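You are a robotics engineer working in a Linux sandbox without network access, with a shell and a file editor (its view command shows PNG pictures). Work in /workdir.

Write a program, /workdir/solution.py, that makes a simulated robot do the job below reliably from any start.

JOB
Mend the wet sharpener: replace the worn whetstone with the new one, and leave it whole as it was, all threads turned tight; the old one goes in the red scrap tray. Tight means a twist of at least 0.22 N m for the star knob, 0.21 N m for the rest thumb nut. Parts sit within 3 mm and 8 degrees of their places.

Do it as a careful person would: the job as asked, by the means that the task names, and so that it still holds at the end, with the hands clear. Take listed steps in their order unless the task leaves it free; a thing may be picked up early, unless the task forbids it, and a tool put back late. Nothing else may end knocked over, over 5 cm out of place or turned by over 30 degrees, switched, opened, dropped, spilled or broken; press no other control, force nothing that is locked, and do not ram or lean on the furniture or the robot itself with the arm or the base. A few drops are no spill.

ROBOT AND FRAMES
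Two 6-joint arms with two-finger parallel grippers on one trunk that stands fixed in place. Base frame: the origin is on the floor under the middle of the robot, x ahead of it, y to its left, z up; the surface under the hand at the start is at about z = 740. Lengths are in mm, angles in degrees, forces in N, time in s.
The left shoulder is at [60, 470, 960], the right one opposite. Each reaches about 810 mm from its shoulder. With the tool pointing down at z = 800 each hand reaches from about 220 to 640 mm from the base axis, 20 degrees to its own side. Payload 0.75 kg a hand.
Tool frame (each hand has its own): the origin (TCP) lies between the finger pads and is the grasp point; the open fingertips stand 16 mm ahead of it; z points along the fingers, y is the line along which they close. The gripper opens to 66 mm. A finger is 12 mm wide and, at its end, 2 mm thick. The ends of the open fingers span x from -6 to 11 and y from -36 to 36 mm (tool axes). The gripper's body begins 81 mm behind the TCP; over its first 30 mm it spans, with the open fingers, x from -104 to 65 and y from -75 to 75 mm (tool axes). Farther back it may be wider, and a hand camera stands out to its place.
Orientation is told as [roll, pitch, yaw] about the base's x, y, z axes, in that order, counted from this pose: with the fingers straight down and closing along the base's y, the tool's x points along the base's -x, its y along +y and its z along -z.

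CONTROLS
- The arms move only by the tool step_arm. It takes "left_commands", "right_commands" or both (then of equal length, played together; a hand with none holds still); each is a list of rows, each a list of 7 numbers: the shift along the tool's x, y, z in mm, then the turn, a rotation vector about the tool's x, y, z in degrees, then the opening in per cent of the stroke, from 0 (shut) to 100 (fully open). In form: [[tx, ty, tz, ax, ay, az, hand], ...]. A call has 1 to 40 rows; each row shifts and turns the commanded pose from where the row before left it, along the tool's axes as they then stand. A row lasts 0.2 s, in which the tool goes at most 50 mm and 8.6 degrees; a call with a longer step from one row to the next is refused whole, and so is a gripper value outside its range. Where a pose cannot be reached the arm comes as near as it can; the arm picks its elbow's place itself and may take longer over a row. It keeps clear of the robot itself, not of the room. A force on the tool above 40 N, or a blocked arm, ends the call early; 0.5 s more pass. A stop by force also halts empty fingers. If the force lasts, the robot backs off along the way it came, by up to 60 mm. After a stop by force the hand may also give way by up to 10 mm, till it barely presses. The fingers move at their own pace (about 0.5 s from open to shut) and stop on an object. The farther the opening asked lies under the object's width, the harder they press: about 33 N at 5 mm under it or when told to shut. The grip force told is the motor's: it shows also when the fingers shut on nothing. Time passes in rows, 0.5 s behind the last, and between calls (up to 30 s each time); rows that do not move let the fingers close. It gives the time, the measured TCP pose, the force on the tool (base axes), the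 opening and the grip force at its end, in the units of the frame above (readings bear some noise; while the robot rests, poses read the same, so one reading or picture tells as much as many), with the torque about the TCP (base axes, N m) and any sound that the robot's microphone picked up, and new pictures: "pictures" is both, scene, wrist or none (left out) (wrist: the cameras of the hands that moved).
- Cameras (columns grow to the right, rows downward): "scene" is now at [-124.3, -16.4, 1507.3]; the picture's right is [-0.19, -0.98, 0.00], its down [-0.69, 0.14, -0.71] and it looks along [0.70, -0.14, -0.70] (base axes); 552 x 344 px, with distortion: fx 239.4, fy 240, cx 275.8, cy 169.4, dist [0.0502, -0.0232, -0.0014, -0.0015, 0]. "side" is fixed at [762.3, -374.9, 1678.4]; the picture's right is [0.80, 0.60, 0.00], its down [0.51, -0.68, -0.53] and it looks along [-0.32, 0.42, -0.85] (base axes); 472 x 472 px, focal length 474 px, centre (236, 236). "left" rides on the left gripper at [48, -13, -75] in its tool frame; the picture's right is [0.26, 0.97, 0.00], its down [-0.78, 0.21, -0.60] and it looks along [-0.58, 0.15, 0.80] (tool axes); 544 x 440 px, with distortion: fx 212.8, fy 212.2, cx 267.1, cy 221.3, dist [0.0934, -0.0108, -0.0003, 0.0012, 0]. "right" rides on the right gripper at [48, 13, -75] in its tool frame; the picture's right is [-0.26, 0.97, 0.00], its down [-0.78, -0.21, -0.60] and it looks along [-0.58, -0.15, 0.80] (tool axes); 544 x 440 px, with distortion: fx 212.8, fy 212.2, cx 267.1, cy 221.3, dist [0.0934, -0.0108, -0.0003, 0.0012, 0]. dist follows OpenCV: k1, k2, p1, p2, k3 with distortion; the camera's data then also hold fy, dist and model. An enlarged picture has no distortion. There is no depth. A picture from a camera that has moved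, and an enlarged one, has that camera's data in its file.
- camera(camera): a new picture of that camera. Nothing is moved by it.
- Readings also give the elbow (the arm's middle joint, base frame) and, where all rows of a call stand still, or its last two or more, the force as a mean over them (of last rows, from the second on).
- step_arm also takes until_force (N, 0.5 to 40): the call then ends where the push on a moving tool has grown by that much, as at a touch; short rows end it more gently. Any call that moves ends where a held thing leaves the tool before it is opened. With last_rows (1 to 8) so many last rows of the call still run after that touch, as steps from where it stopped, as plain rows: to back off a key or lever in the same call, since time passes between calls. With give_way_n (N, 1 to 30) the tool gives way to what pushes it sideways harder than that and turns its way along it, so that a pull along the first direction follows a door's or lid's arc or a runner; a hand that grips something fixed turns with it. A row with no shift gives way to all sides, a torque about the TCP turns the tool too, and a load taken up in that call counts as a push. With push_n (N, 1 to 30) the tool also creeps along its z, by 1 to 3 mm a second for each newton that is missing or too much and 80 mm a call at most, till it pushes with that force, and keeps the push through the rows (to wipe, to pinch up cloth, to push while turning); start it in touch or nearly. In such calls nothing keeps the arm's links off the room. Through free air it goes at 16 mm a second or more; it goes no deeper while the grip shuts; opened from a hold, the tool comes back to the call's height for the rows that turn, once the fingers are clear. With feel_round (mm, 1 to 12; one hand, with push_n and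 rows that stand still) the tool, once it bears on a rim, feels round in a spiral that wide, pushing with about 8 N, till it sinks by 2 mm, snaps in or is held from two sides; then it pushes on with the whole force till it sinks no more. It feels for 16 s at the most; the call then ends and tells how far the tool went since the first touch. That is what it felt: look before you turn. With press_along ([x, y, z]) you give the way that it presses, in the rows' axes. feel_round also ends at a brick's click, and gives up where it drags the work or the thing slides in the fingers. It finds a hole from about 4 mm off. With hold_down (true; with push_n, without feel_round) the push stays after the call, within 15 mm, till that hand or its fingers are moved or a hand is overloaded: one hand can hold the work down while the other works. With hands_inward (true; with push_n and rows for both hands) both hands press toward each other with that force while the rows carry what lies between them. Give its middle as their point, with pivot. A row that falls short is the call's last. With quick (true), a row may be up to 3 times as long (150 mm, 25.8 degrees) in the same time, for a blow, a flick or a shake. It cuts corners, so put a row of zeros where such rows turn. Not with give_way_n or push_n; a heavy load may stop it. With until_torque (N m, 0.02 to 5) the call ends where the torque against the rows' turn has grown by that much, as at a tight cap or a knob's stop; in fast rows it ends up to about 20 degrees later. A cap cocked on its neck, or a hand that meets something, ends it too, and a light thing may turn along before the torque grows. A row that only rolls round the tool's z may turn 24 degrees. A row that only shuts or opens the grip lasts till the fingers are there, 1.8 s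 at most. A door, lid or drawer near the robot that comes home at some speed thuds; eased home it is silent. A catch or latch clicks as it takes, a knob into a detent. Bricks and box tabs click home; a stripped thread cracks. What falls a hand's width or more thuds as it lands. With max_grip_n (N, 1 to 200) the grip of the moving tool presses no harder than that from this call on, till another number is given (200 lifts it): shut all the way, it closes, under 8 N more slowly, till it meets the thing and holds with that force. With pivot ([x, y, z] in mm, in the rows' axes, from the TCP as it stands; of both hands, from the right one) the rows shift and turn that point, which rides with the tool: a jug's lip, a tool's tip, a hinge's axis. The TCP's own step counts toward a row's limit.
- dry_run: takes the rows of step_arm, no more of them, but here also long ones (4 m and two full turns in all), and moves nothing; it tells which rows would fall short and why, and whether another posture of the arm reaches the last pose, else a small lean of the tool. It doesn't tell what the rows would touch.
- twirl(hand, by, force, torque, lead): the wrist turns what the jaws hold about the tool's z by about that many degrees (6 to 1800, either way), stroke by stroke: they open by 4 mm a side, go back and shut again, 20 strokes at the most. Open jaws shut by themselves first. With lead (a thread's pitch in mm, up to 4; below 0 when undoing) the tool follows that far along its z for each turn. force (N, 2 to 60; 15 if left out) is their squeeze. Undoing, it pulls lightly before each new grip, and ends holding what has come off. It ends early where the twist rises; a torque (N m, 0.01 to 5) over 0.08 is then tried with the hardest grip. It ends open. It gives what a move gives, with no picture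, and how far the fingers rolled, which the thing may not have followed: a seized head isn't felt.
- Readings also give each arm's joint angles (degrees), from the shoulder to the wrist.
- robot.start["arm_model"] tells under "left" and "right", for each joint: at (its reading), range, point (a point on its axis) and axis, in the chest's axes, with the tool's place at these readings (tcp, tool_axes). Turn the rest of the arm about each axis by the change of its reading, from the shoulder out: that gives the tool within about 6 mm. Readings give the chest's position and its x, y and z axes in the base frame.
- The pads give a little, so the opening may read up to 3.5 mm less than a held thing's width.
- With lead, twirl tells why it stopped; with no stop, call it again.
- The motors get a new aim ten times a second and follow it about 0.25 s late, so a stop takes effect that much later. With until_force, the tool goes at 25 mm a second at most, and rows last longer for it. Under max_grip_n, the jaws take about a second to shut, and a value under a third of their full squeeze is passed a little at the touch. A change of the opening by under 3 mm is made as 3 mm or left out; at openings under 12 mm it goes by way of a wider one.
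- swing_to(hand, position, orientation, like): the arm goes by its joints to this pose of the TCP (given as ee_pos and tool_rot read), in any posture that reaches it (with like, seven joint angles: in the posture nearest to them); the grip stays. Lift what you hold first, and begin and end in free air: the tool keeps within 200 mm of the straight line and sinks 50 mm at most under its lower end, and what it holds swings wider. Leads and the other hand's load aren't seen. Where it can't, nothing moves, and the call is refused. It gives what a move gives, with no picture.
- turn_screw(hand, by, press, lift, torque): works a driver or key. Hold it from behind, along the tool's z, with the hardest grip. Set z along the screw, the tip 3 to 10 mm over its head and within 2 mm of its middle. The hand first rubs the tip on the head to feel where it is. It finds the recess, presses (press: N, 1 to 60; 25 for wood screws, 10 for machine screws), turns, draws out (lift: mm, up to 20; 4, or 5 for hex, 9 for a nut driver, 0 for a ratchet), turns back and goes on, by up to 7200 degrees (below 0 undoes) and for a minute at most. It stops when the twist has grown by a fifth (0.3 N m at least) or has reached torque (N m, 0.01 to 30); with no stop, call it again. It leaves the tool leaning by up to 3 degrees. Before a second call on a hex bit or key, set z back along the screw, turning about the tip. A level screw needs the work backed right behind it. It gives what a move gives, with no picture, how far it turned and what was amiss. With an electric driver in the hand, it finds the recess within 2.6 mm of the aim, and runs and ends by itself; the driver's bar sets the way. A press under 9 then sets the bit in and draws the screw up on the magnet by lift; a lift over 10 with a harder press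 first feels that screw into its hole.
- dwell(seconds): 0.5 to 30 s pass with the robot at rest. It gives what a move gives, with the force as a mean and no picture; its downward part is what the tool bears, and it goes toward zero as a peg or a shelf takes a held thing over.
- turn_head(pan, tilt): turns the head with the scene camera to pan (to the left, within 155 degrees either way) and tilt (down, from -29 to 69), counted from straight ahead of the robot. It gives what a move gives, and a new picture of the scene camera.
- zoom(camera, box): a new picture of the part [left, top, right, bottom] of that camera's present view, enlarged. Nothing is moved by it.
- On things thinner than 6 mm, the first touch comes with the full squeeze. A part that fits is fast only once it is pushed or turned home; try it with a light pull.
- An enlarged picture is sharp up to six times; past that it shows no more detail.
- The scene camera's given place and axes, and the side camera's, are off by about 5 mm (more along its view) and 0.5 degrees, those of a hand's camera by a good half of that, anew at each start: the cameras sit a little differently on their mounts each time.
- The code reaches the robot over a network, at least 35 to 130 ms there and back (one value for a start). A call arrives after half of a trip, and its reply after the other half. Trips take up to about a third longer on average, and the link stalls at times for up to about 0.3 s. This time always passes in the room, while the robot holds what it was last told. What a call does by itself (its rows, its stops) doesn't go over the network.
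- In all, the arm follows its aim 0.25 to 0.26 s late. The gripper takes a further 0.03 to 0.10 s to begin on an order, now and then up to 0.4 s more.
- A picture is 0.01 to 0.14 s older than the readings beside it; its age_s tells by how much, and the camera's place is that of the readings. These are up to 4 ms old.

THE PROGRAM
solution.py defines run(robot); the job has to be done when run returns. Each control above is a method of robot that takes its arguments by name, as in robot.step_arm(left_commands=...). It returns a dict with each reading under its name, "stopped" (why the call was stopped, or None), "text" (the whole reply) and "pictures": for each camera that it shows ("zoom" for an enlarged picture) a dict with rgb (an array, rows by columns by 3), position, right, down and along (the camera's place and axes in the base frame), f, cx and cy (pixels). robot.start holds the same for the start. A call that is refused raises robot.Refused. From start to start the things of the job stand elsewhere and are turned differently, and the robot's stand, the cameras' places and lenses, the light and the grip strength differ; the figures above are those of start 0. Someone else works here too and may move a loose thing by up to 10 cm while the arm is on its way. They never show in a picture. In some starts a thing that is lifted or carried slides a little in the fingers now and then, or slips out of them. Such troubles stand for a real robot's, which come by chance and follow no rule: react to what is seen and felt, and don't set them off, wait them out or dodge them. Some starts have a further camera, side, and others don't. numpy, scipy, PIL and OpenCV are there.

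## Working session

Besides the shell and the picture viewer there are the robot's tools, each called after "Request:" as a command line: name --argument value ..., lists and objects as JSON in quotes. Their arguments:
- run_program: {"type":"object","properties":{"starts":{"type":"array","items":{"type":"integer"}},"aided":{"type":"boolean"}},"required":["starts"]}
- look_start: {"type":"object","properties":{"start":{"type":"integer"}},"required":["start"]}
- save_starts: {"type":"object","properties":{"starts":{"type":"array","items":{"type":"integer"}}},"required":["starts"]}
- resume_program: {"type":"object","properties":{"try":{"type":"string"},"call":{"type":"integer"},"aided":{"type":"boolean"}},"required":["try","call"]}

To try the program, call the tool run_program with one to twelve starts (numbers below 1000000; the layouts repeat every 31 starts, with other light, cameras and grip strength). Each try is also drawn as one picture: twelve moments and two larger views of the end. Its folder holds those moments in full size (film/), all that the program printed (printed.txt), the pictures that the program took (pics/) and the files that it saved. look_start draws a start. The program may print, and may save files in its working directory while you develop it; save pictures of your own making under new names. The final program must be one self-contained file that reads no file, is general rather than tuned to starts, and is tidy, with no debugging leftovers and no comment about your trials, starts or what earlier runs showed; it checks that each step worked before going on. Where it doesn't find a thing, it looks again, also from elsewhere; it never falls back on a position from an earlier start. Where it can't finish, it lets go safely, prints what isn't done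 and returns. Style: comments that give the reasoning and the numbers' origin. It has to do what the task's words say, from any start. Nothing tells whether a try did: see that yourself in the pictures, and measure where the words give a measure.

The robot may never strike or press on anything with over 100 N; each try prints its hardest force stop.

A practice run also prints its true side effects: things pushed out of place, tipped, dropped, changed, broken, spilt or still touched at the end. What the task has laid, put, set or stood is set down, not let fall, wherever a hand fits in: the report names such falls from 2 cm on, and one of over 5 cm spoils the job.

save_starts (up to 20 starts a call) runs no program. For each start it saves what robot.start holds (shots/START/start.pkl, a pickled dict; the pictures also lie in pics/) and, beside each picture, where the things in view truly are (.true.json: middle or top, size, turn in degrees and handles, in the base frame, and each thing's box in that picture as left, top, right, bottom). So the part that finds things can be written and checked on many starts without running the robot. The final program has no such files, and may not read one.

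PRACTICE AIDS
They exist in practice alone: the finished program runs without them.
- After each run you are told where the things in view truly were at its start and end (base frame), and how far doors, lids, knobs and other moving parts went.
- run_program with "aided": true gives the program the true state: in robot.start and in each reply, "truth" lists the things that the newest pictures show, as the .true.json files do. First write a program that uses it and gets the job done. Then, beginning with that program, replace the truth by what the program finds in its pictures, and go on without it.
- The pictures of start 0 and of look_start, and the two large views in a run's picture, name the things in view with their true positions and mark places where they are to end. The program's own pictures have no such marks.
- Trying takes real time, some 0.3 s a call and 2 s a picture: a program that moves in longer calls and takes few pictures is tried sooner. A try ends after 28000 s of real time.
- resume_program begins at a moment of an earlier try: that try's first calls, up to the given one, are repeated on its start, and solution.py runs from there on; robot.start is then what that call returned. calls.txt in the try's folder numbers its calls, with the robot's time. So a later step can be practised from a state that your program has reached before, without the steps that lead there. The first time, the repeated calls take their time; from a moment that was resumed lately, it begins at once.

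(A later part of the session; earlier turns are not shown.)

```bash
cd /workdir && for s in 170 171 172 173 174 175; do echo "#### $s"; awk '/===== 8/{f=1} f' runs/040_start$s/dbg.txt | grep -v "settle\|travel\|look \|TEXT" | cut -c1-260; done; grep "=====" runs/040_start170/dbg.txt
```

```text
#### 170
 271 ===== 8 take off the tool rest t 486.1 wall 833 cpu 45
 273   seen tool rest 0.9 217 [-47.1   -0.   112.61] err [-0.  -0.   0.4] yaw -0.0/0.0 tilt 0.4/0
 277   slide True 15:(0.5,-0.4,-0.6) 4:(0.5,-0.1,-0.1) rot [ 0.18  0.14 -0.17] F [-0.6, -0.4, 1.1]
 278   seen tool rest 0.87 238 [-47.24   0.08 113.08] err [-0.2  0.1  0.8] yaw -0.1/0.0 tilt 0.4/0
 281   took tool rest 5.3 33.0 [-7.18  0.   24.77]
 288   slide True 4:(-0.9,-0.8,-3.7) 9:(-0.6,-0.8,-1.3) 13:(0.2,0.0,-0.7) 18:(-0.3,-0.4,-0.9) 22:(0.0,-0.2,0.1) 27:(0.1,-0.1,-0.8) 31:(-0.2,-0.3,-1.4) rot [-0.05  0.06 -0.07] F [-1.9, -1.6, -3.9]
 289 DROPPED tool rest [ -36.18 -261.96  185.29] 8 12
 291 !!! Trying to take off the tool rest: forced drop.
 297   cands tool rest cpu 199 [(30, 0.63, [-10.0, -153.0, 70.0], 24), (16, 0.49, [70.0, -179.0, 40.0], 21), (10, 0.26, [-36.0, -332.0, 15.0], 10)] TRUE [([-6.0, -160.0, 65.0], 28)]
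 299   cands tool rest cpu 4 [(116, 0.76, [-8.0, -161.0, 64.0], 27), (17, 0.41, [8.0, -147.0, 15.0], 127), (14, 0.41, [11.0, -141.0, 12.0], 86)] TRUE [([-6.0, -160.0, 65.0], 28)]
 299   UNSEEN tool rest 0.76 151.67 [  -7.87 -161.12   63.98] err [-1.7 -5.6  7.6] yaw 2.4/3.0 tilt 27.3/28 BAD
 301   cands tool rest cpu 326 [(25, 0.44, [160.0, 287.0, 47.0], 132), (24, 0.46, [96.0, 5.0, 134.0], 27), (22, 0.35, [-79.0, 28.0, 95.0], 23)] TRUE [([-6.0, -160.0, 65.0], 28)]
 301 WALL CAP
 301 !!! END t 570.6 wall 2600 cpu 580
#### 171
 263 ===== 8 take off the tool rest t 471.7 wall 801 cpu 43
 266   seen tool rest 0.94 217 [-47.09   0.08 112.5 ] err [-0.   0.1  0.2] yaw 0.1/0.0 tilt 0.5/0
 269   slide True 15:(0.1,-0.4,1.1) 4:(0.1,-0.5,1.5) rot [-0.19 -0.07  0.34] F [-0.1, -1.8, 1.9]
 270   seen tool rest 0.72 199 [-47.21  -0.08 112.65] err [-0.2 -0.1  0.4] yaw -0.0/0.0 tilt 0.1/0
 273   took tool rest 5.2 33.0 [-7.67  0.   25.52]
 280   slide True 4:(-0.5,0.3,-0.3) 9:(-0.7,1.2,0.3) 13:(-0.6,0.7,0.7) 18:(-0.9,1.0,0.5) 22:(-0.9,0.8,0.4) 27:(-0.6,0.9,0.6) 31:(-0.4,0.5,0.4) rot [ 0.05  0.1  -0.  ] F [-0.2, 0.6, -3.4]
 281 DROPPED tool rest [-29.86 238.58 191.78] 7 12
 283 !!! Trying to take off the tool rest: forced drop.
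 289   cands tool rest cpu 210 [(11, 0.3, [79.0, 229.0, 43.0], 88), (9, 0.24, [-45.0, 157.0, 59.0], 25), (9, 0.37, [-122.0, 178.0, 15.0], 4)] TRUE [([-15.0, 159.0, 63.0], 30)]
 291   cands tool rest cpu 278 [(98, 0.8, [-17.0, 161.0, 55.0], 25), (69, 0.96, [-141.0, 67.0, 2.0], 124), (68, 0.66, [-21.0, 112.0, 81.0], 24)] TRUE [([-15.0, 159.0, 63.0], 30)]
 291 WALL CAP
 291 !!! END t 550.0 wall 2608 cpu 536
#### 172
 246 ===== 8 take off the tool rest t 453.5 wall 762 cpu 43
 249   seen tool rest 0.93 212 [-47.03   0.03 112.54] err [0.  0.  0.3] yaw 0.0/0.0 tilt 0.3/0
 252   slide True 15:(-0.4,-0.3,0.2) 4:(-0.7,-0.7,0.5) rot [-0.4  -0.01 -0.15] F [-0.7, 0.3, 1.5]
 253   seen tool rest 0.87 234 [-47.     0.12 114.34] err [-0.3  0.   2.1] yaw 0.1/0.0 tilt 1.9/0
 255   took tool rest 5.3 32.6 [-7.91  0.   27.34]
 261   slide True 5:(-0.9,1.6,-3.4) 10:(-0.2,-0.2,0.1) 15:(-0.1,0.6,-0.9) 20:(-0.4,-0.1,0.6) 25:(0.8,0.3,0.0) 30:(-2.0,-0.3,-1.3) rot [-0.2   0.12 -0.01] F [-0.5, 0.3, -3.2]
 262 DROPPED tool rest [-44.65 277.77 187.18] 9 12
 264 !!! Trying to take off the tool rest: forced drop.
 270   cands tool rest cpu 95 [(99, 1.0, [-19.0, 199.0, 43.0], 23), (13, 0.33, [-71.0, 353.0, 65.0], 27), (10, 0.24, [45.0, 226.0, 47.0], 25)] TRUE [([-19.0, 203.0, 51.0], 22)]
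 272   cands tool rest cpu 8 [(178, 1.0, [-19.0, 200.0, 43.0], 23), (19, 0.35, [-12.0, 202.0, 45.0], 25), (13, 0.34, [4.0, 224.0, 12.0], 89)] TRUE [([-19.0, 203.0, 51.0], 22)]
 272   seen tool rest 1.0 179.17 [-18.82 199.61  42.69] err [0.3 0.4 0.7] yaw -0.3/0.0 tilt 22.6/22
 275   seen tool rest 0.89 213 [-18.84 198.8   41.53] err [ 0.1 -0.4 -0.5] yaw 0.3/0.0 tilt 22.8/22
 278   slide True 15:(0.3,-0.7,0.9) 4:(0.1,-0.3,-0.0) rot [-0.14  0.07  0.26] F [0.7, -1.4, 1.4]
 279   seen tool rest 0.96 267 [-18.78 198.43  41.44] err [ 0.2 -0.8 -0.6] yaw 0.1/0.0 tilt 23.0/22
 282   took tool rest 5.3 32.6 [-7.3   0.   25.33]
 284   slide True 4:(-1.1,0.8,-0.5) 7:(-0.9,1.3,-0.5) rot [ 0.32  0.22 -0.1 ] F [1.1, -0.3, -3.2]
 287   held tool rest 0.82 146 [ 0.98  0.17 -0.49 -0.35 -0.59  0.  ]  err [-0.2 -0.2 -0.7] yaw 0.1/0.0 tilt 0.8/0
 291   slide True 20:(-0.8,-0.2,0.7) 13:(-0.9,0.2,-0.5) 6:(-1.0,0.4,0.4) rot [-0.05  0.04 -0.06] F [0.5, -0.2, 0.2]
 293   slide True 1:(-1.0,0.6,0.5) -2:(-1.0,0.7,-0.5) rot [ 0.03  0.09 -0.03] F [0.2, 0.5, 1.2]
 298   slide True 10:(-1.2,0.1,0.3) 21:(1.4,-0.8,1.1) 32:(-0.6,0.6,1.2) rot [-0.32 -0.12  0.  ] F [-0.5, 0.1, -2.3]
 299   seen tool rest 0.93 222 [-46.73 274.86   0.41] err [ 0.3 -0.2  1.2] yaw 0.0/0.0 tilt 0.2/0
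 299 ===== 15 fit the tool rest t 597.5 wall 1626 cpu 188
 301   seen tool rest 0.94 219 [-46.92 274.91   0.33] err [ 0.1 -0.1  1.1] yaw 0.0/0.0 tilt 0.3/0
 304   slide True 15:(-0.1,-0.3,0.6) 4:(0.6,0.9,0.6) rot [-0.14 -0.43 -0.09] F [0.7, -0.3, 1.5]
 305   seen tool rest 0.92 267 [-46.5  274.98   0.1 ] err [ 0.5 -0.   0.9] yaw -0.0/0.0 tilt 0.1/0
 308   took tool rest 5.3 33.5 [-7.07  0.   24.72]
 310   slide True 4:(-0.7,0.3,0.4) 7:(0.1,0.1,0.5) rot [-0.13 -0.16 -0.14] F [1.8, -1.4, -2.9]
 311 DROPPED tool rest [-46.01   7.27 179.42] 19 20
 313 !!! Trying to fit the tool rest: forced drop.
 318   cands tool rest cpu 152 [(54, 0.56, [-23.0, -37.0, 139.0], 49), (31, 0.47, [36.0, -47.0, 118.0], 46), (30, 0.41, [35.0, -45.0, 116.0], 4)] TRUE [([-21.0, 23.0, 116.0], 117)]
 318 WALL CAP
 318 !!! END t 656.8 wall 2428 cpu 357
#### 173
 241 ===== 8 take off the tool rest t 444.1 wall 758 cpu 42
 243   seen tool rest 0.96 209 [-47.04  -0.07 112.33] err [ 0.  -0.   0.1] yaw 0.0/0.0 tilt 0.4/0
 246   slide True 15:(-0.2,-0.4,-0.3) 4:(-0.2,-0.3,-0.4) rot [0.04 0.08 0.07] F [0.9, 0.2, 0.0]
 247   seen tool rest 0.81 218 [-47.04   0.09 112.96] err [-0.1  0.   0.7] yaw 0.0/0.0 tilt 0.5/0
 250   took tool rest 5.3 33.2 [-7.29  0.   26.15]
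 257   slide True 4:(-0.3,0.3,-0.6) 9:(-0.4,0.2,-0.3) 13:(-0.3,0.1,-0.1) 18:(-0.1,0.2,-0.2) 22:(-0.2,0.5,-1.3) 27:(-0.3,0.6,-0.9) 31:(-0.2,0.3,-1.1) rot [-0.03 -0.14 -0.03] F [0.0, -0.2, -3.7]
 258 DROPPED tool rest [-47.   282.46 185.25] 12 12
 260 !!! Trying to take off the tool rest: forced drop.
 266   cands tool rest cpu 201 [(126, 0.82, [-45.0, 272.0, 2.0], 0), (112, 0.75, [-52.0, 276.0, 21.0], 4), (107, 0.74, [-49.0, 277.0, 14.0], 2)] TRUE [([-45.0, 271.0, 9.0], 0)]
 268   cands tool rest cpu 9 [(145, 0.9, [-45.0, 271.0, 0.0], 1), (118, 0.8, [-47.0, 269.0, 19.0], 7), (117, 0.79, [-46.0, 272.0, 12.0], 7)] TRUE [([-45.0, 271.0, 9.0], 0)]
 268   seen tool rest 0.9 162.0 [-44.74 271.16   0.24] err [0.1 0.2 1. ] yaw -0.0/0.0 tilt 0.6/0
 268 ===== 15 fit the tool rest t 518.9 wall 2082 cpu 257
 270   seen tool rest 0.98 216 [-44.77 270.56   0.01] err [ 0.3 -0.4  0.8] yaw 0.1/0.0 tilt 0.7/0
 273   slide True 15:(-0.7,-0.2,0.3) 4:(0.5,0.6,0.7) rot [ 0.13  0.01 -0.02] F [0.8, -0.9, 0.9]
 274   seen tool rest 0.99 270 [-44.99 270.6   -0.35] err [ 0.1 -0.4  0.4] yaw 0.0/0.0 tilt 0.3/0
 277   took tool rest 5.3 33.1 [-7.63  0.   26.52]
 279   slide True 4:(-1.6,-0.3,-0.6) 7:(-1.5,-0.1,0.3) rot [-0.11  0.23 -0.03] F [2.4, -1.1, -3.3]
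 280 DROPPED tool rest [-34.5  258.73 177.13] 9 20
 282 !!! Trying to fit the tool rest: forced drop.
 288   cands tool rest cpu 21 [(149, 0.89, [-41.0, 271.0, 1.0], 1), (11, 0.25, [39.0, 214.0, 32.0], 6), (11, 0.25, [-27.0, 269.0, -0.0], 4)] TRUE [([-42.0, 270.0, 9.0], 0)]
 288 WALL CAP
 288 !!! END t 556.0 wall 2205 cpu 279
#### 174
 237 ===== 8 take off the tool rest t 428.4 wall 724 cpu 45
 239   seen tool rest 0.96 222 [-46.99  -0.01 112.59] err [-0.   0.   0.3] yaw 0.0/0.0 tilt 0.1/0
 242   slide True 15:(-0.2,-0.2,0.2) 4:(0.6,0.7,-0.2) rot [-0.04  0.03 -0.03] F [1.0, 0.6, 1.3]
 243   seen tool rest 0.91 250 [-47.1   -0.06 112.81] err [-0.1 -0.   0.6] yaw -0.0/0.0 tilt 0.2/0
 246   took tool rest 5.3 32.0 [-7.32  0.   26.02]
 253   slide True 4:(-0.8,-0.1,-0.3) 9:(-0.1,0.4,-0.5) 13:(-0.5,0.0,-0.0) 18:(-0.4,0.1,-0.5) 22:(-0.2,0.4,-0.8) 27:(-0.0,0.5,0.0) 31:(-0.7,-0.7,-1.4) rot [-0.07  0.11  0.02] F [2.6, 1.5, -1.9]
 254 DROPPED tool rest [ -31.61 -240.8   189.22] 7 12
 256 !!! Trying to take off the tool rest: forced drop.
 262   cands tool rest cpu 122 [(122, 0.93, [12.0, -249.0, 20.0], 33), (83, 0.76, [6.0, -252.0, 24.0], 11), (74, 0.79, [1.0, -253.0, 21.0], 51)] TRUE [([10.0, -250.0, 25.0], 6)]
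 264   cands tool rest cpu 12 [(144, 0.9, [9.0, -246.0, 22.0], 8), (94, 0.97, [11.0, -248.0, 30.0], 147), (81, 0.75, [11.0, -248.0, 25.0], 48)] TRUE [([10.0, -250.0, 25.0], 6)]
 264   seen tool rest 0.9 159.0 [   8.69 -246.41   22.15] err [-2.3  2.8  6.8] yaw 13.2/14.0 tilt 7.7/6 BAD
 266   seen tool rest 0.97 213 [  10.04 -249.23   17.06] err [-0.5 -0.2  1.7] yaw 13.5/14.0 tilt 6.6/6
 266   seen scrap tray 0.97 74 [  70.24 -274.5     0.96] err [0.2 0.6 1. ] yaw -0.1/0.0 tilt 0.3/0
 269   slide True 15:(-1.1,0.2,-1.0) 4:(1.6,-0.6,0.8) rot [-0.14 -0.27 -0.03] F [0.0, 0.1, 0.8]
 270   seen tool rest 0.93 262 [  10.09 -249.02   15.04] err [-0.1 -0.1 -0.3] yaw 13.8/14.0 tilt 6.6/6
 275   took tool rest 5.3 33.1 [-6.47  0.   25.72]
 277   slide True 4:(0.0,0.7,0.5) 7:(-0.6,-0.1,-0.4) rot [-0.03  0.23 -0.03] F [1.5, -0.2, -3.4]
 281   held tool rest 0.74 137 [ 0.25 -0.13  0.26 -0.23  0.39 -0.47]  err [-0.8  0.2 -0.3] yaw -179.6/180.0 tilt 0.6/1
 285   slide True 20:(-0.5,-0.3,-0.2) 13:(-1.0,-0.2,-1.0) 6:(0.2,-0.0,-0.3) rot [0.04 0.02 0.04] F [-0.3, 0.0, 0.4]
 287   slide True 1:(-0.2,-1.3,-0.5) -2:(-1.7,-0.7,-1.5) rot [-0.2   0.37  0.12] F [-1.1, -0.2, 1.0]
 292   slide True 10:(-0.5,-1.1,0.0) 21:(1.4,-0.3,1.1) 32:(1.3,-0.1,0.8) rot [-0.09 -0.38 -0.41] F [0.0, 0.5, -2.7]
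 293   seen tool rest 0.89 211 [ -47.22 -274.22   -0.  ] err [-1.2 -0.2  0.7] yaw 179.5/180.0 tilt 0.3/0
 293 ===== 15 fit the tool rest t 565.0 wall 1675 cpu 208
 295   seen tool rest 0.99 247 [ -46.69 -273.92    0.25] err [-0.7  0.1  1. ] yaw 179.5/180.0 tilt 0.3/0
 298   slide True 15:(2.5,0.2,1.3) 4:(0.2,0.6,0.1) rot [ 0.16 -0.06  0.4 ] F [0.3, -1.0, 0.9]
 299   seen tool rest 0.96 263 [ -46.86 -274.01    0.3 ] err [-0.9 -0.   1. ] yaw 179.5/180.0 tilt 0.2/0
 302   took tool rest 5.3 33.1 [-7.45  0.   25.24]
 304   slide True 4:(0.8,-0.3,-0.3) 7:(0.5,-0.5,0.1) rot [ 0.02 -0.19 -0.34] F [1.9, -0.5, -4.7]
 305 DROPPED tool rest [ -48.31 -280.37  153.23] 5 53
 307 !!! Trying to fit the tool rest: forced drop.
 312   cands tool rest cpu 22 [(164, 0.98, [-48.0, -273.0, 0.0], 4), (15, 0.3, [-60.0, -274.0, 1.0], 1), (8, 0.25, [-143.0, -185.0, 1.0], 3)] TRUE [([-48.0, -273.0, 9.0], 0)]
 314   cands tool rest cpu 9 [(147, 0.98, [-48.0, -274.0, 0.0], 1), (134, 0.82, [-52.0, -278.0, 17.0], 3), (132, 0.82, [-51.0, -270.0, 13.0], 3)] TRUE [([-48.0, -273.0, 9.0], 0)]
 314   seen tool rest 0.98 149.85 [ -48.16 -274.03    0.39] err [-0.1 -1.2  1.1] yaw -179.8/180.0 tilt 1.3/0
 316   seen tool rest 0.87 205 [ -49.2  -273.39    0.06] err [-1.1 -0.4  0.8] yaw 179.9/180.0 tilt 0.6/0
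 319   slide True 15:(-0.4,0.4,-0.4) 4:(0.3,0.3,-0.1) rot [ 0.1   0.1  -0.08] F [0.1, 1.0, 1.0]
 320   cands tool rest cpu 11 [(118, 0.72, [-45.0, -277.0, -0.0], 3), (92, 0.79, [-37.0, -268.0, 10.0], 72), (84, 0.74, [-40.0, -281.0, 18.0], 129)] TRUE [([-44.0, -243.0, 9.0], 0)]
 320   seen tool rest 0.93 223 [ -44.61 -240.77    0.87] err [-0.5  2.4  1.6] yaw -179.5/180.0 tilt 1.1/0
 320 !!! Trying to fit the tool rest: it is not between the fingers.
 320 WALL CAP
 320 !!! END t 674.2 wall 2209 cpu 283
#### 175
 255 ===== 8 take off the tool rest t 473.4 wall 823 cpu 44
 257   seen tool rest 0.93 224 [-47.16   0.14 113.14] err [-0.1  0.1  0.9] yaw 0.1/0.0 tilt 0.5/0
 260   slide True 15:(0.3,0.7,-1.0) 4:(1.2,-0.3,-1.4) rot [-0.02 -0.16  0.2 ] F [-0.2, -0.5, 1.1]
 261   seen tool rest 0.77 215 [-47.16   0.02 112.79] err [-0.2  0.   0.5] yaw -0.0/0.0 tilt 0.2/0
 265   took tool rest 5.4 32.6 [-7.15  0.   25.43]
 272   slide True 4:(0.1,-0.3,0.6) 9:(0.6,-0.9,0.9) 13:(0.1,-0.5,0.4) 18:(-0.1,0.1,-0.5) 22:(0.1,-0.4,-0.0) 27:(0.3,-0.3,0.3) 31:(0.3,-0.3,1.0) rot [-0.03 -0.05 -0.04] F [-1.0, 0.2, -3.1]
 273 DROPPED tool rest [-15.05 171.56 189.85] 5 12
 275 !!! Trying to take off the tool rest: forced drop.
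 281   cands tool rest cpu 205 [(50, 0.65, [16.0, 118.0, 102.0], 134), (44, 0.92, [-66.0, 51.0, 108.0], 133), (32, 0.53, [-6.0, 99.0, 89.0], 44)] TRUE [([-18.0, 90.0, 92.0], 82)]
 283   cands tool rest cpu 8 [(50, 0.7, [-75.0, 55.0, 87.0], 80), (46, 0.68, [-55.0, 56.0, 100.0], 144), (31, 0.53, [-74.0, 52.0, 102.0], 102)] TRUE [([-18.0, 90.0, 92.0], 82)]
 283   UNSEEN tool rest 0.7 72.5 [-74.6   54.65  86.71] err [-50.5 -42.8  -3.6] yaw -70.7/-51.0 tilt 80.2/82 BAD
 283 WALL CAP
 283 !!! END t 546.5 wall 2170 cpu 262
   0 ===== 0 find the sharpener t 0 wall 2 cpu 1
   4 ===== 1 find the scrap tray t 14.5 wall 47 cpu 7
   6 ===== 2 find the new stone t 14.5 wall 134 cpu 29
   8 ===== 3 calibrate the left hand t 14.5 wall 147 cpu 31
  14 ===== 4 calibrate the right hand t 63.2 wall 173 cpu 32
  21 ===== 5 take off the drip feeder t 86.5 wall 200 cpu 34
  67 ===== 6 take off the left thumb nut t 156.3 wall 288 cpu 37
 165 ===== 7 take off the right thumb nut t 314.5 wall 538 cpu 40
 271 ===== 8 take off the tool rest t 486.1 wall 833 cpu 45
```

```bash
cd /workdir; ls; cmp solution.py sol_038.py && echo same; wc -l src/*.py; diff -r src_038 src | head -400
```

```text
__pycache__
build.sh
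dbg.txt
dev
mk.sh
mont.py
pics
runs
sheet.py
shots
sol_034.py
sol_038.py
solution.py
src
src_031
src_032
src_033
src_034
src_034pre
src_036
src_038
start0
summ.py
t
v
same
   147 src/1_geometry.py
   246 src/2_shapes.py
   222 src/3_vision.py
   285 src/4_model.py
   184 src/5_arm.py
   255 src/6_hand.py
   281 src/7_bench.py
   475 src/8_job.py
  2095 total
diff -r src_038/4_model.py src/4_model.py
98,99d97
<     way = EZ        # the direction from which the fingers come
< 
129a128,131
>     def way(self, tool):
>         """Where the fingers come from and leave to: above, but along a leaning part's faces."""
>         return unit(EZ - tool[2, 1] * tool[:3, 1]) if tilt(self.pose) > 10 else EZ
> 
203,212c205,226
< def make_rest():
<     shapes = [Block((-12.7, 12.7), (-109.6, 109.6), (0, 8), tone=BRIGHT, show="top foot"),
<               Block((-3, 3), (-60, 60), (8, 19.5), show="top crease"),
<               *(Spot(4.7, 8, DARK, (0, y)) for _, y in POSTS)]
<     # Held a little off its middle, the rib's near end shows in the hand's camera.
<     ribs, spare = ([grip @ at(x=9) for grip in grips(tips, pitches, (90, 270))]
<                    for tips, pitches in ((9.5, (0,)), (10.5, range(-30, 31, 10))))
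<     return Part("tool rest", shapes, GREY_OR_BLUE, 360, at(-47, 0, 113), entry=24,
<                 grips=ribs, spare=spare, width=5.4, opening=20, weight=1.6, stand=(-48, 275),
<                 falls=[sign * fall for sign in (1, -1) for fall in (10 * EX, 22 * EX, 40 * EY)])
---
> class Rest(Part):
>     """The tool rest is a plate with a rib. It may come to lie on an edge of the plate, or roll on
>     till the rib bears it too, at 130 degrees."""
> 
>     def __init__(self):
>         shapes = [Block((-12.7, 12.7), (-109.6, 109.6), (0, 8), tone=BRIGHT, show="top foot"),
>                   Block((-3, 3), (-60, 60), (8, 19.5), show="top crease"),
>                   *(Spot(4.7, 8, DARK, (0, y)) for _, y in POSTS)]
>         # Held a little off its middle, the rib's near end shows in the hand's camera.
>         usual, rib, edge = ([grip @ at(x=9) for grip in grips(tips, spaced(-p, p, 20), (90, 270))]
>                             for tips, p in ((9.5, 0), (10.5, 20), (5.5, 20)))
>         edges = [frame(turn(roll * EY), 4 * EZ) @ grip for roll in (-90, 90) for grip in edge]
>         falls = (10 * EX, 22 * EX, 45 * EY, 90 * EY, 130 * EY)
>         super().__init__("tool rest", shapes, GREY_OR_BLUE, 360, at(-47, 0, 113), entry=24,
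>                          grips=usual, width=5.4, opening=20, weight=1.6, stand=(-48, 275),
>                          falls=[sign * fall for fall in falls for sign in (1, -1)],
>                          spare=[at(y=y) @ grip for y in (0, -30, 30) for grip in rib + edges])
> 
>     def next_lie(self, lie):
>         """Held by the plate's edge, it can only be set down leaning; from under 66 degrees its
>         weight tips it upright."""
>         return np.eye(4) if lie[2, 2] > 0.5 else self.lying(turn(-55 * np.sign(lie[2, 0]) * EY))
246,247c260
<     @property
<     def way(self):
---
>     def way(self, tool):
diff -r src_038/6_hand.py src/6_hand.py
255c255
<         part.cramped = False
---
>         part.fallen, part.cramped = toppled(part.pose), False
diff -r src_038/7_bench.py src/7_bench.py
36c36
<         self.feeder, self.rest = make_feeder(), make_rest()
---
>         self.feeder, self.rest = make_feeder(), Rest()
229c229
<             return heading(part.pose[:, 0]) + np.arange(-90, 90, step)
---
>             return heading(part.pose[:, 1]) + np.arange(-180, 0, step)
diff -r src_038/8_job.py src/8_job.py
117c117,118
<         spots = lattice(spaced(-90, 150, 24), spaced(-360, 360, 24), [0])
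---
>         step, margin = (8, 4) if part.radius > 50 else (24, 6)      # a large part fits few places
>         spots = lattice(spaced(-90, 150, step), spaced(-360, 360, step), [0])
120c121
<                   for pose in self.bench.free_poses(part, spots, turns, 6) if onward]
---
>                   for pose in self.bench.free_poses(part, spots, turns, margin) if onward]
220c221,222
<             hand.travel(up(part.pose @ grip, part.height + 12, part.way))
---
>             way = part.way(part.pose @ grip)
>             hand.travel(up(part.pose @ grip, part.height + 12, way))
222c224
<                 miss = hand.miss(up(part.pose @ grip, part.height + 12, part.way))
---
>                 miss = hand.miss(up(part.pose @ grip, part.height + 12, way))
234,236c236,238
<         hand = self.hand
<         hand.settle(up(part.pose @ grip, part.height + 6, part.way), 1.5)
<         if not hand.slide(part.pose @ grip, part.height + 6, 4, 12, part.way):
---
>         hand, way = self.hand, part.way(part.pose @ grip)
>         hand.settle(up(part.pose @ grip, part.height + 6, way), 1.5)
>         if not hand.slide(part.pose @ grip, part.height + 6, 4, 12, way):
300c302
<         hand.slide(hand.tool, 0, part.height + 12, 15)
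---
>         hand.slide(hand.tool, 0, part.height + 12, 15, part.way(hand.tool))
```

```bash
cd /workdir; cat src/4_model.py
```

```text
# ---------------------------------------------------------------------------------------- model
# The sizes are those of the sharpener, its parts and the gripper, as measured in pictures.

TABLE = -12                             # the board is 12 thick
BOARD_HEIGHT = 740 - TABLE              # over the floor; the table's height is given as 740
DECK = 75                               # the top of the green housing
MIDDLE = np.array([30.0, 0, DECK])      # of the housing; edges to match crowd round it
POSTS = ((-47, 95), (-47, -95))

SHARPENER = Body([
    Block((-120, 180), (-390, 390), (TABLE, 0), tone=DARK, show="top"),                 # board
    Block((-100, 150), (-120, 120), (4, DECK), soft=8, tone=GREEN, show="top side"),    # housing
    Round(80, (DECK, 91), bore=75.5, tone=BLACK_ON_GREEN, show="far side foot"),        # trough
    Block((83, 145), (-31, 31), (DECK, 114.6), show="top side crease"),         # feeder's socket
    Round(22.5, (DECK, 91.4)),                                      # boss that centres the stone
    *(Round(11, (DECK, 113), post, tone=DARK, show="side") for post in POSTS),
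    *(Round(4, (113, 136), post) for post in POSTS),                            # threaded studs
    *(Spot(2.75, 137, BRIGHT, post) for post in POSTS)])
SPINDLE_TOP = 134
SPINDLE = Body([Round(5, (91, SPINDLE_TOP - 1)), Spot(3, SPINDLE_TOP, BRIGHT)])
# The leaflet leans back behind the board; these steps enclose it.
LEAFLET = Body([Block((205 + 20 * k, 400), (-260, 260), (TABLE, 50 + 48 * k)) for k in range(5)])

TIPS = 16.2                             # how far the fingertips stand ahead of the TCP
PADS = np.array([2, 0, TIPS - 5])       # the middle of the pads' last 10 mm


def finger_pair(gap, corners):
    """Both fingers' corners in the tool's frame, from one finger's with y counted from its pad."""
    return [(np.array(corners) + (0, gap / 2, 0)) * (1, sign, 1) for sign in (-1, 1)]


def finger_ends(gap):
    """The fingers' last 47 mm, with the three edges of each that the hand's camera sees sharply."""
    corners = [(7.9, -0.2, 15.2), (-1.5, -0.2, 15.2), (-18, 4.3, -31.7), (7.9, 2.85, 15.2),
               (13.7, 14.7, -12.9), (-1.5, 2.85, 15.2), (21.3, 4.3, -31.7), (17.6, 22.6, -31.7),
               (-18, 22.6, -31.7)]
    return Body([Hull(c, (c[0:2], c[1:3], c[3:5])) for c in finger_pair(gap, corners)])


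# Sections through a finger, from its tip to the gripper's body: z, and the ranges of x and y.
FINGER = ((TIPS, (-2, 8), (0, 3)), (-32, (-19, 22), (4.7, 23)), (-50, (-25, 27), (6.5, 28)),
          (-81, (-25, 27), (9.5, 32)))
FINGER_SECTIONS = np.array([lattice(np.linspace(*x, 6), y, [z]) for z, x, y in FINGER])
# The gripper's body as the robot's description gives it, then the camera's mount and the wrist.
GRIPPER = np.vstack([lattice(spaced(-104, 65, 13), spaced(-75, 75, 13), [-81]),
                     lattice((-104, 70), spaced(-75, 75, 13), (-96, -111, -130, -150)),
                     lattice((-55, 0, 55), (-55, 0, 55), (-180, -210, -240))])


def fingers(gap):
    return Body([Hull(c) for c in finger_pair(gap, FINGER_SECTIONS.reshape(-1, 3))])


def hand_points(gap):
    """Points all over the hand, in the tool's frame."""
    edges = np.linspace(FINGER_SECTIONS[:-1], FINGER_SECTIONS[1:], 7).reshape(-1, 3)
    return np.vstack([GRIPPER, *finger_pair(gap, edges)])


def grips(tips, pitches, yaws=(0,), asides=(0,)):
    """Tool poses in a part's frame, with the fingertips that high over the part's base and the
    gap's middle that far aside from its axis. Pitch gives a hand more reach."""
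    return [at(yaw=yaw) @ down((0, aside, tips + 5), 0, pitch) @ frame(place=-PADS)
            for yaw in yaws for pitch in pitches for aside in asides]


def grips_all_round(tips, flipped_tips, yaws=(0,)):
    """Grips for a part that may lie any way up. The gripper's body clears the board while the hand
    leans by up to 50 degrees to its camera's side, or 40 to the other: a quarter turn in all."""
    return grips(tips, range(-90, 91, 10), yaws) + grips(flipped_tips, range(100, 261, 10), yaws)


ON_ITS_SIDE, UPSIDE_DOWN = -90 * EY, 180 * EY

# A range in Lab, wide enough for shade and the cameras' casts, and the least share of a part that
# shows it. Brass mirrors much of what is round it.
Colour = namedtuple("Colour", "low high share")
BLACKISH = Colour((0, -8, -12), (56, 8, 10), 0.8)
GREY_OR_BLUE = Colour((12, -10, -60), (101, 14, 14), 0.4)
YELLOWISH = Colour((10, -16, 14), (101, 14, 90), 0.25)
REDDISH = Colour((20, 7, 8), (101, 70, 60), 0.35)


class Part(Body):
    """A loose thing; its frame lies in the middle of its base.

    period: the turn after which it looks the same, 0 if it is round
    seat: its pose on the whole sharpener
    entry: how far over the seat its base is clear of the spindle, studs or socket
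    width, opening: the gap of the fingers when they hold it, and when they come down round it
    stand: where it is best laid aside, on the left; mirrored for the right hand
    tight: the twist that the job asks for its thread
    falls: the turns by which it may come to lie leaning or toppled after a fall
    spare: its grips for when it has toppled, or lies where it is cramped
    """

    def __init__(self, name, shapes, colour, period=0, seat=None, entry=0, grips=(), width=0,
                 opening=0, weight=0, stand=None, tight=None, falls=(), spare=()):
        super().__init__(shapes, seat)
        self.name, self.colour, self.period = name, colour, period
        self.seat, self.entry = seat, entry
        self.grips, self.spare, self.width, self.room = grips, spare, width, opening - width
        self.weight, self.stand, self.tight = weight, stand, tight
        self.spins = [at(yaw=yaw) for yaw in range(0, 360, period or 15)]
        self.height = max(shape.top for shape in shapes)
        self.middle = self.height / 2 * EZ
        ground = lattice(*2 * [spaced(-111, 111, 2)], [0])
        self.points = np.vstack([ground[shape.covers(ground)] + z * EZ
                                 for shape in shapes for z in (shape.bottom, shape.top)])
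        self.radius = length(self.points[:, :2]).max()
        inner = np.vstack([ground[shape.covers(ground)] + (shape.bottom + shape.top) / 2 * EZ
                           for shape in shapes])
        self.core = inner[np.random.default_rng(0).choice(len(inner), 30, replace=False)]
        self.lies = [self.lying(turn(fall)) for fall in (ORIGIN, *falls)]
        self.untouched, self.threaded = seat is not None, tight is not None
        self.fallen = self.cramped = False

    @property
    def opening(self):
        return self.width + self.room / (2 if self.cramped else 1)

    @property
    def overturned(self):
        """Whether it has to be turned up before it can be taken as usual."""
        return toppled(self.lie_at(self.pose)[0])

    def way(self, tool):
        """Where the fingers come from and leave to: above, but along a leaning part's faces."""
        return unit(EZ - tool[2, 1] * tool[:3, 1]) if tilt(self.pose) > 10 else EZ

    def alike(self, pose):
        """The poses in which the part looks as in this one, all at no price."""
        return [(0, pose @ spin) for spin in self.spins]

    def lying(self, R):
        """The pose in which the part, so turned, lies on level ground round the origin."""
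        return frame(R, (*-(R @ self.middle)[:2], -(self.points @ R[2]).min()))

    def lie_at(self, pose):
        """The way of lying, and the spin about the part's axis, that come nearest to the pose."""
        return max(product(self.lies, self.spins),
                   key=lambda pair: pose[2, :3] @ np.dot(*pair)[2, :3])

    def levelled(self, pose):
        """The pose, turned exactly into the nearest way of lying."""
        lie = np.dot(*self.lie_at(pose))
        return upright(pose @ inverse(lie)) @ lie

    def next_lie(self, lie):
        """A quarter turn nearer to upright."""
        return self.lying(turn(ON_ITS_SIDE)) if lie[2, 2] < -0.5 else np.eye(4)

    def enclosed(self):
        """The part if it stands; else a drum round it, since a relief knows only upright things."""
        if self.pose[2, 2] > 0.99:
            return self
        middle = apply(self.pose, self.middle) * (1, 1, 0)
        points = apply(self.pose, self.points) - middle
        return Body([Round(length(points[:, :2]).max(), (0, points[:, 2].max()))], at(*middle))

    def lowest(self, pose):
        return pose[2, 3] + (self.points @ pose[2, :3]).min()

    def sunk(self, pose, relief):
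        """How far the part would reach into the ground in that pose."""
        return max(0, relief.under(apply(pose, self.points)).min() - self.lowest(pose))

    def sits(self, place):
        """Whether the part is at a place that bears it: if it is seen lower, the match errs."""
        miss = offset(self.pose, place)
        return (length(np.maximum(miss[:3], (-np.inf, -np.inf, 0))) < 2.8 and tilt(self.pose) < 4
                and not toppled(self.pose) and (self.period < 360 or abs(miss[5]) < 6))

    def guided(self, pose):
        """How far the part has to rise from that pose to be clear of its spindle or socket."""
        if self.seat is None or length((pose - self.seat)[:2, 3]) > 15:
            return 0
        return max(0, self.entry + self.seat[2, 3] - self.lowest(pose))


def make_feeder():
    shapes = [Block((-25, 25), (-25, 25), (0, 64.2), soft=4, show="top side"),
              Round(16.5, (64.2, 72.3), tone=BLUE, show="far side foot"),
              Block((-62, -22), (-2.8, 2.8), (22, 27.6), soft=2.7, tone=BLUE, show="top foot"),
              Block((-69, -60), (-3, 3), (12, 26))]
    # The fingertips stay above the spout, so the feeder can be taken by either pair of faces.
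    faces = (0, 90, 180, 270)
    return Part("drip feeder", shapes, GREY_OR_BLUE, 360, at(114, 0, 103), entry=11.6,
                grips=grips(39, range(-40, 41, 8), faces), width=48.9, opening=64, weight=1.6,
                stand=(-102, 362), falls=[90 * axis for axis in (EX, -EX, EY)],
                spare=grips(39, range(-90, 91, 10), faces))


def make_nut(side, post, stand):
    shapes = [Round(13.6, (5.3, 16), tone=BRASS, show="far side foot"),
              Round(13, (15, 16), bore=4.2, show="bore"),       # anything may show through the bore
              Round(7, (0, 5.3), bore=4.8, show="base floor side")]
    return Part(side + " thumb nut", shapes, YELLOWISH, 0, at(*post, 121), entry=16,
                grips=grips(5, spaced(-12, 12, 6)), width=27.5, opening=44, weight=0.5,
                stand=stand, tight=0.21, falls=[ON_ITS_SIDE, UPSIDE_DOWN],
                spare=grips_all_round(5.5, 0.5))


class Rest(Part):
    """The tool rest is a plate with a rib. It may come to lie on an edge of the plate, or roll on
    till the rib bears it too, at 130 degrees."""

    def __init__(self):
        shapes = [Block((-12.7, 12.7), (-109.6, 109.6), (0, 8), tone=BRIGHT, show="top foot"),
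                  Block((-3, 3), (-60, 60), (8, 19.5), show="top crease"),
                  *(Spot(4.7, 8, DARK, (0, y)) for _, y in POSTS)]
        # Held a little off its middle, the rib's near end shows in the hand's camera.
        usual, rib, edge = ([grip @ at(x=9) for grip in grips(tips, spaced(-p, p, 20), (90, 270))]
                            for tips, p in ((9.5, 0), (10.5, 20), (5.5, 20)))
        edges = [frame(turn(roll * EY), 4 * EZ) @ grip for roll in (-90, 90) for grip in edge]
        falls = (10 * EX, 22 * EX, 45 * EY, 90 * EY, 130 * EY)
        super().__init__("tool rest", shapes, GREY_OR_BLUE, 360, at(-47, 0, 113), entry=24,
                         grips=usual, width=5.4, opening=20, weight=1.6, stand=(-48, 275),
                         falls=[sign * fall for fall in falls for sign in (1, -1)],
                         spare=[at(y=y) @ grip for y in (0, -30, 30) for grip in rib + edges])

    def next_lie(self, lie):
        """Held by the plate's edge, it can only be set down leaning; from under 66 degrees its
        weight tips it upright."""
        return np.eye(4) if lie[2, 2] > 0.5 else self.lying(turn(-55 * np.sign(lie[2, 0]) * EY))


def make_knob():
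    shapes = [Star(16.3, 1.87, (9.75, 21), ANY), Round(9, (0, 9.75), show="base side")]
    # One pad lies on a lobe, the other across the hollow opposite. On its hub and two lobes it
    # leans by 45 degrees, and against other things by any angle.
    return Part("star knob", shapes, BLACKISH, 72, at(0, 0, 119, -18), entry=15,
                grips=grips(6, spaced(-12, 12, 6), (90, 270)), width=32.4, opening=52, weight=0.3,
                stand=(78, 95), tight=0.22, spare=grips_all_round(6.5, 5.5, range(0, 72, 18)),
                falls=[-angle * EY for angle in (22, 45, 90, 135, 180)])


def make_flange():
    shapes = [Round(28.8, (0, 4), tone=BRIGHT, show="far foot"),
              Round(12.7, (4, 14), bore=6.05, show="top bore")]
    return Part("stone flange", shapes, GREY_OR_BLUE, 0, at(0, 0, 105), entry=29,
                grips=grips(5.5, spaced(-14, 14, 7)), width=25.1, opening=42, weight=0.7,
                stand=(-96, 184), falls=[18 * EY], spare=grips(6.5, range(-40, 41, 10)))


class Stone(Part):
    """A stone is wider than the gripper and is taken by its wall. The hand leans so that the inner
    finger passes beside the spindle; at more than 32 degrees the stone would droop."""

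    overturned = False      # leaning the other way, the hand takes it however steeply it stands

    def __init__(self, name, shapes, colour):
        usual, spare = (grips(9.5, pitches, asides=(-45, 45))
                        for pitches in ((24, 32), (-32, -24, 16, 24, 32, 40)))
        super().__init__(name, shapes, colour, 0, at(0, 0, 85), entry=6.4, grips=usual, spare=spare,
                         width=39.5, opening=47, weight=4.5, stand=(-45, 200),
                         falls=[angle * EY for angle in range(12, 76, 7)])

    def way(self, tool):
        """The inner finger has to find the bore, however the stone leans."""
        return self.pose[:3, 2]


def make_worn_stone():
    grooves = map(Spot, (35.4, 38.5, 42, 47.9, 53, 56.9), 6 * [20], 3 * (BRIGHT, DARK))
    shapes = [Round(64.7, (0, 20), bore=25, show="top"), *grooves]
    return Stone("worn stone", shapes, GREY_OR_BLUE)


def make_new_stone():
    shapes = [Round(64.7, (0, 20), bore=25, tone=ORANGE, show="top side foot bore floor")]
    stone = Stone("new stone", shapes, REDDISH)
    stone.pose, stone.untouched = None, False
    return stone


BATTENS = Round(78, (0, 12))            # encloses the two on which the new stone waits
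TRAY_FLOOR = 4


def make_tray():
    shapes = [Block((-93, 93), (-93, 93), (0, TRAY_FLOOR)),
              Block((-93, 93), (-93, 93), (0, 22), 3.7, 6, RED, "top")]
    return Part("scrap tray", shapes, REDDISH, 90)
```

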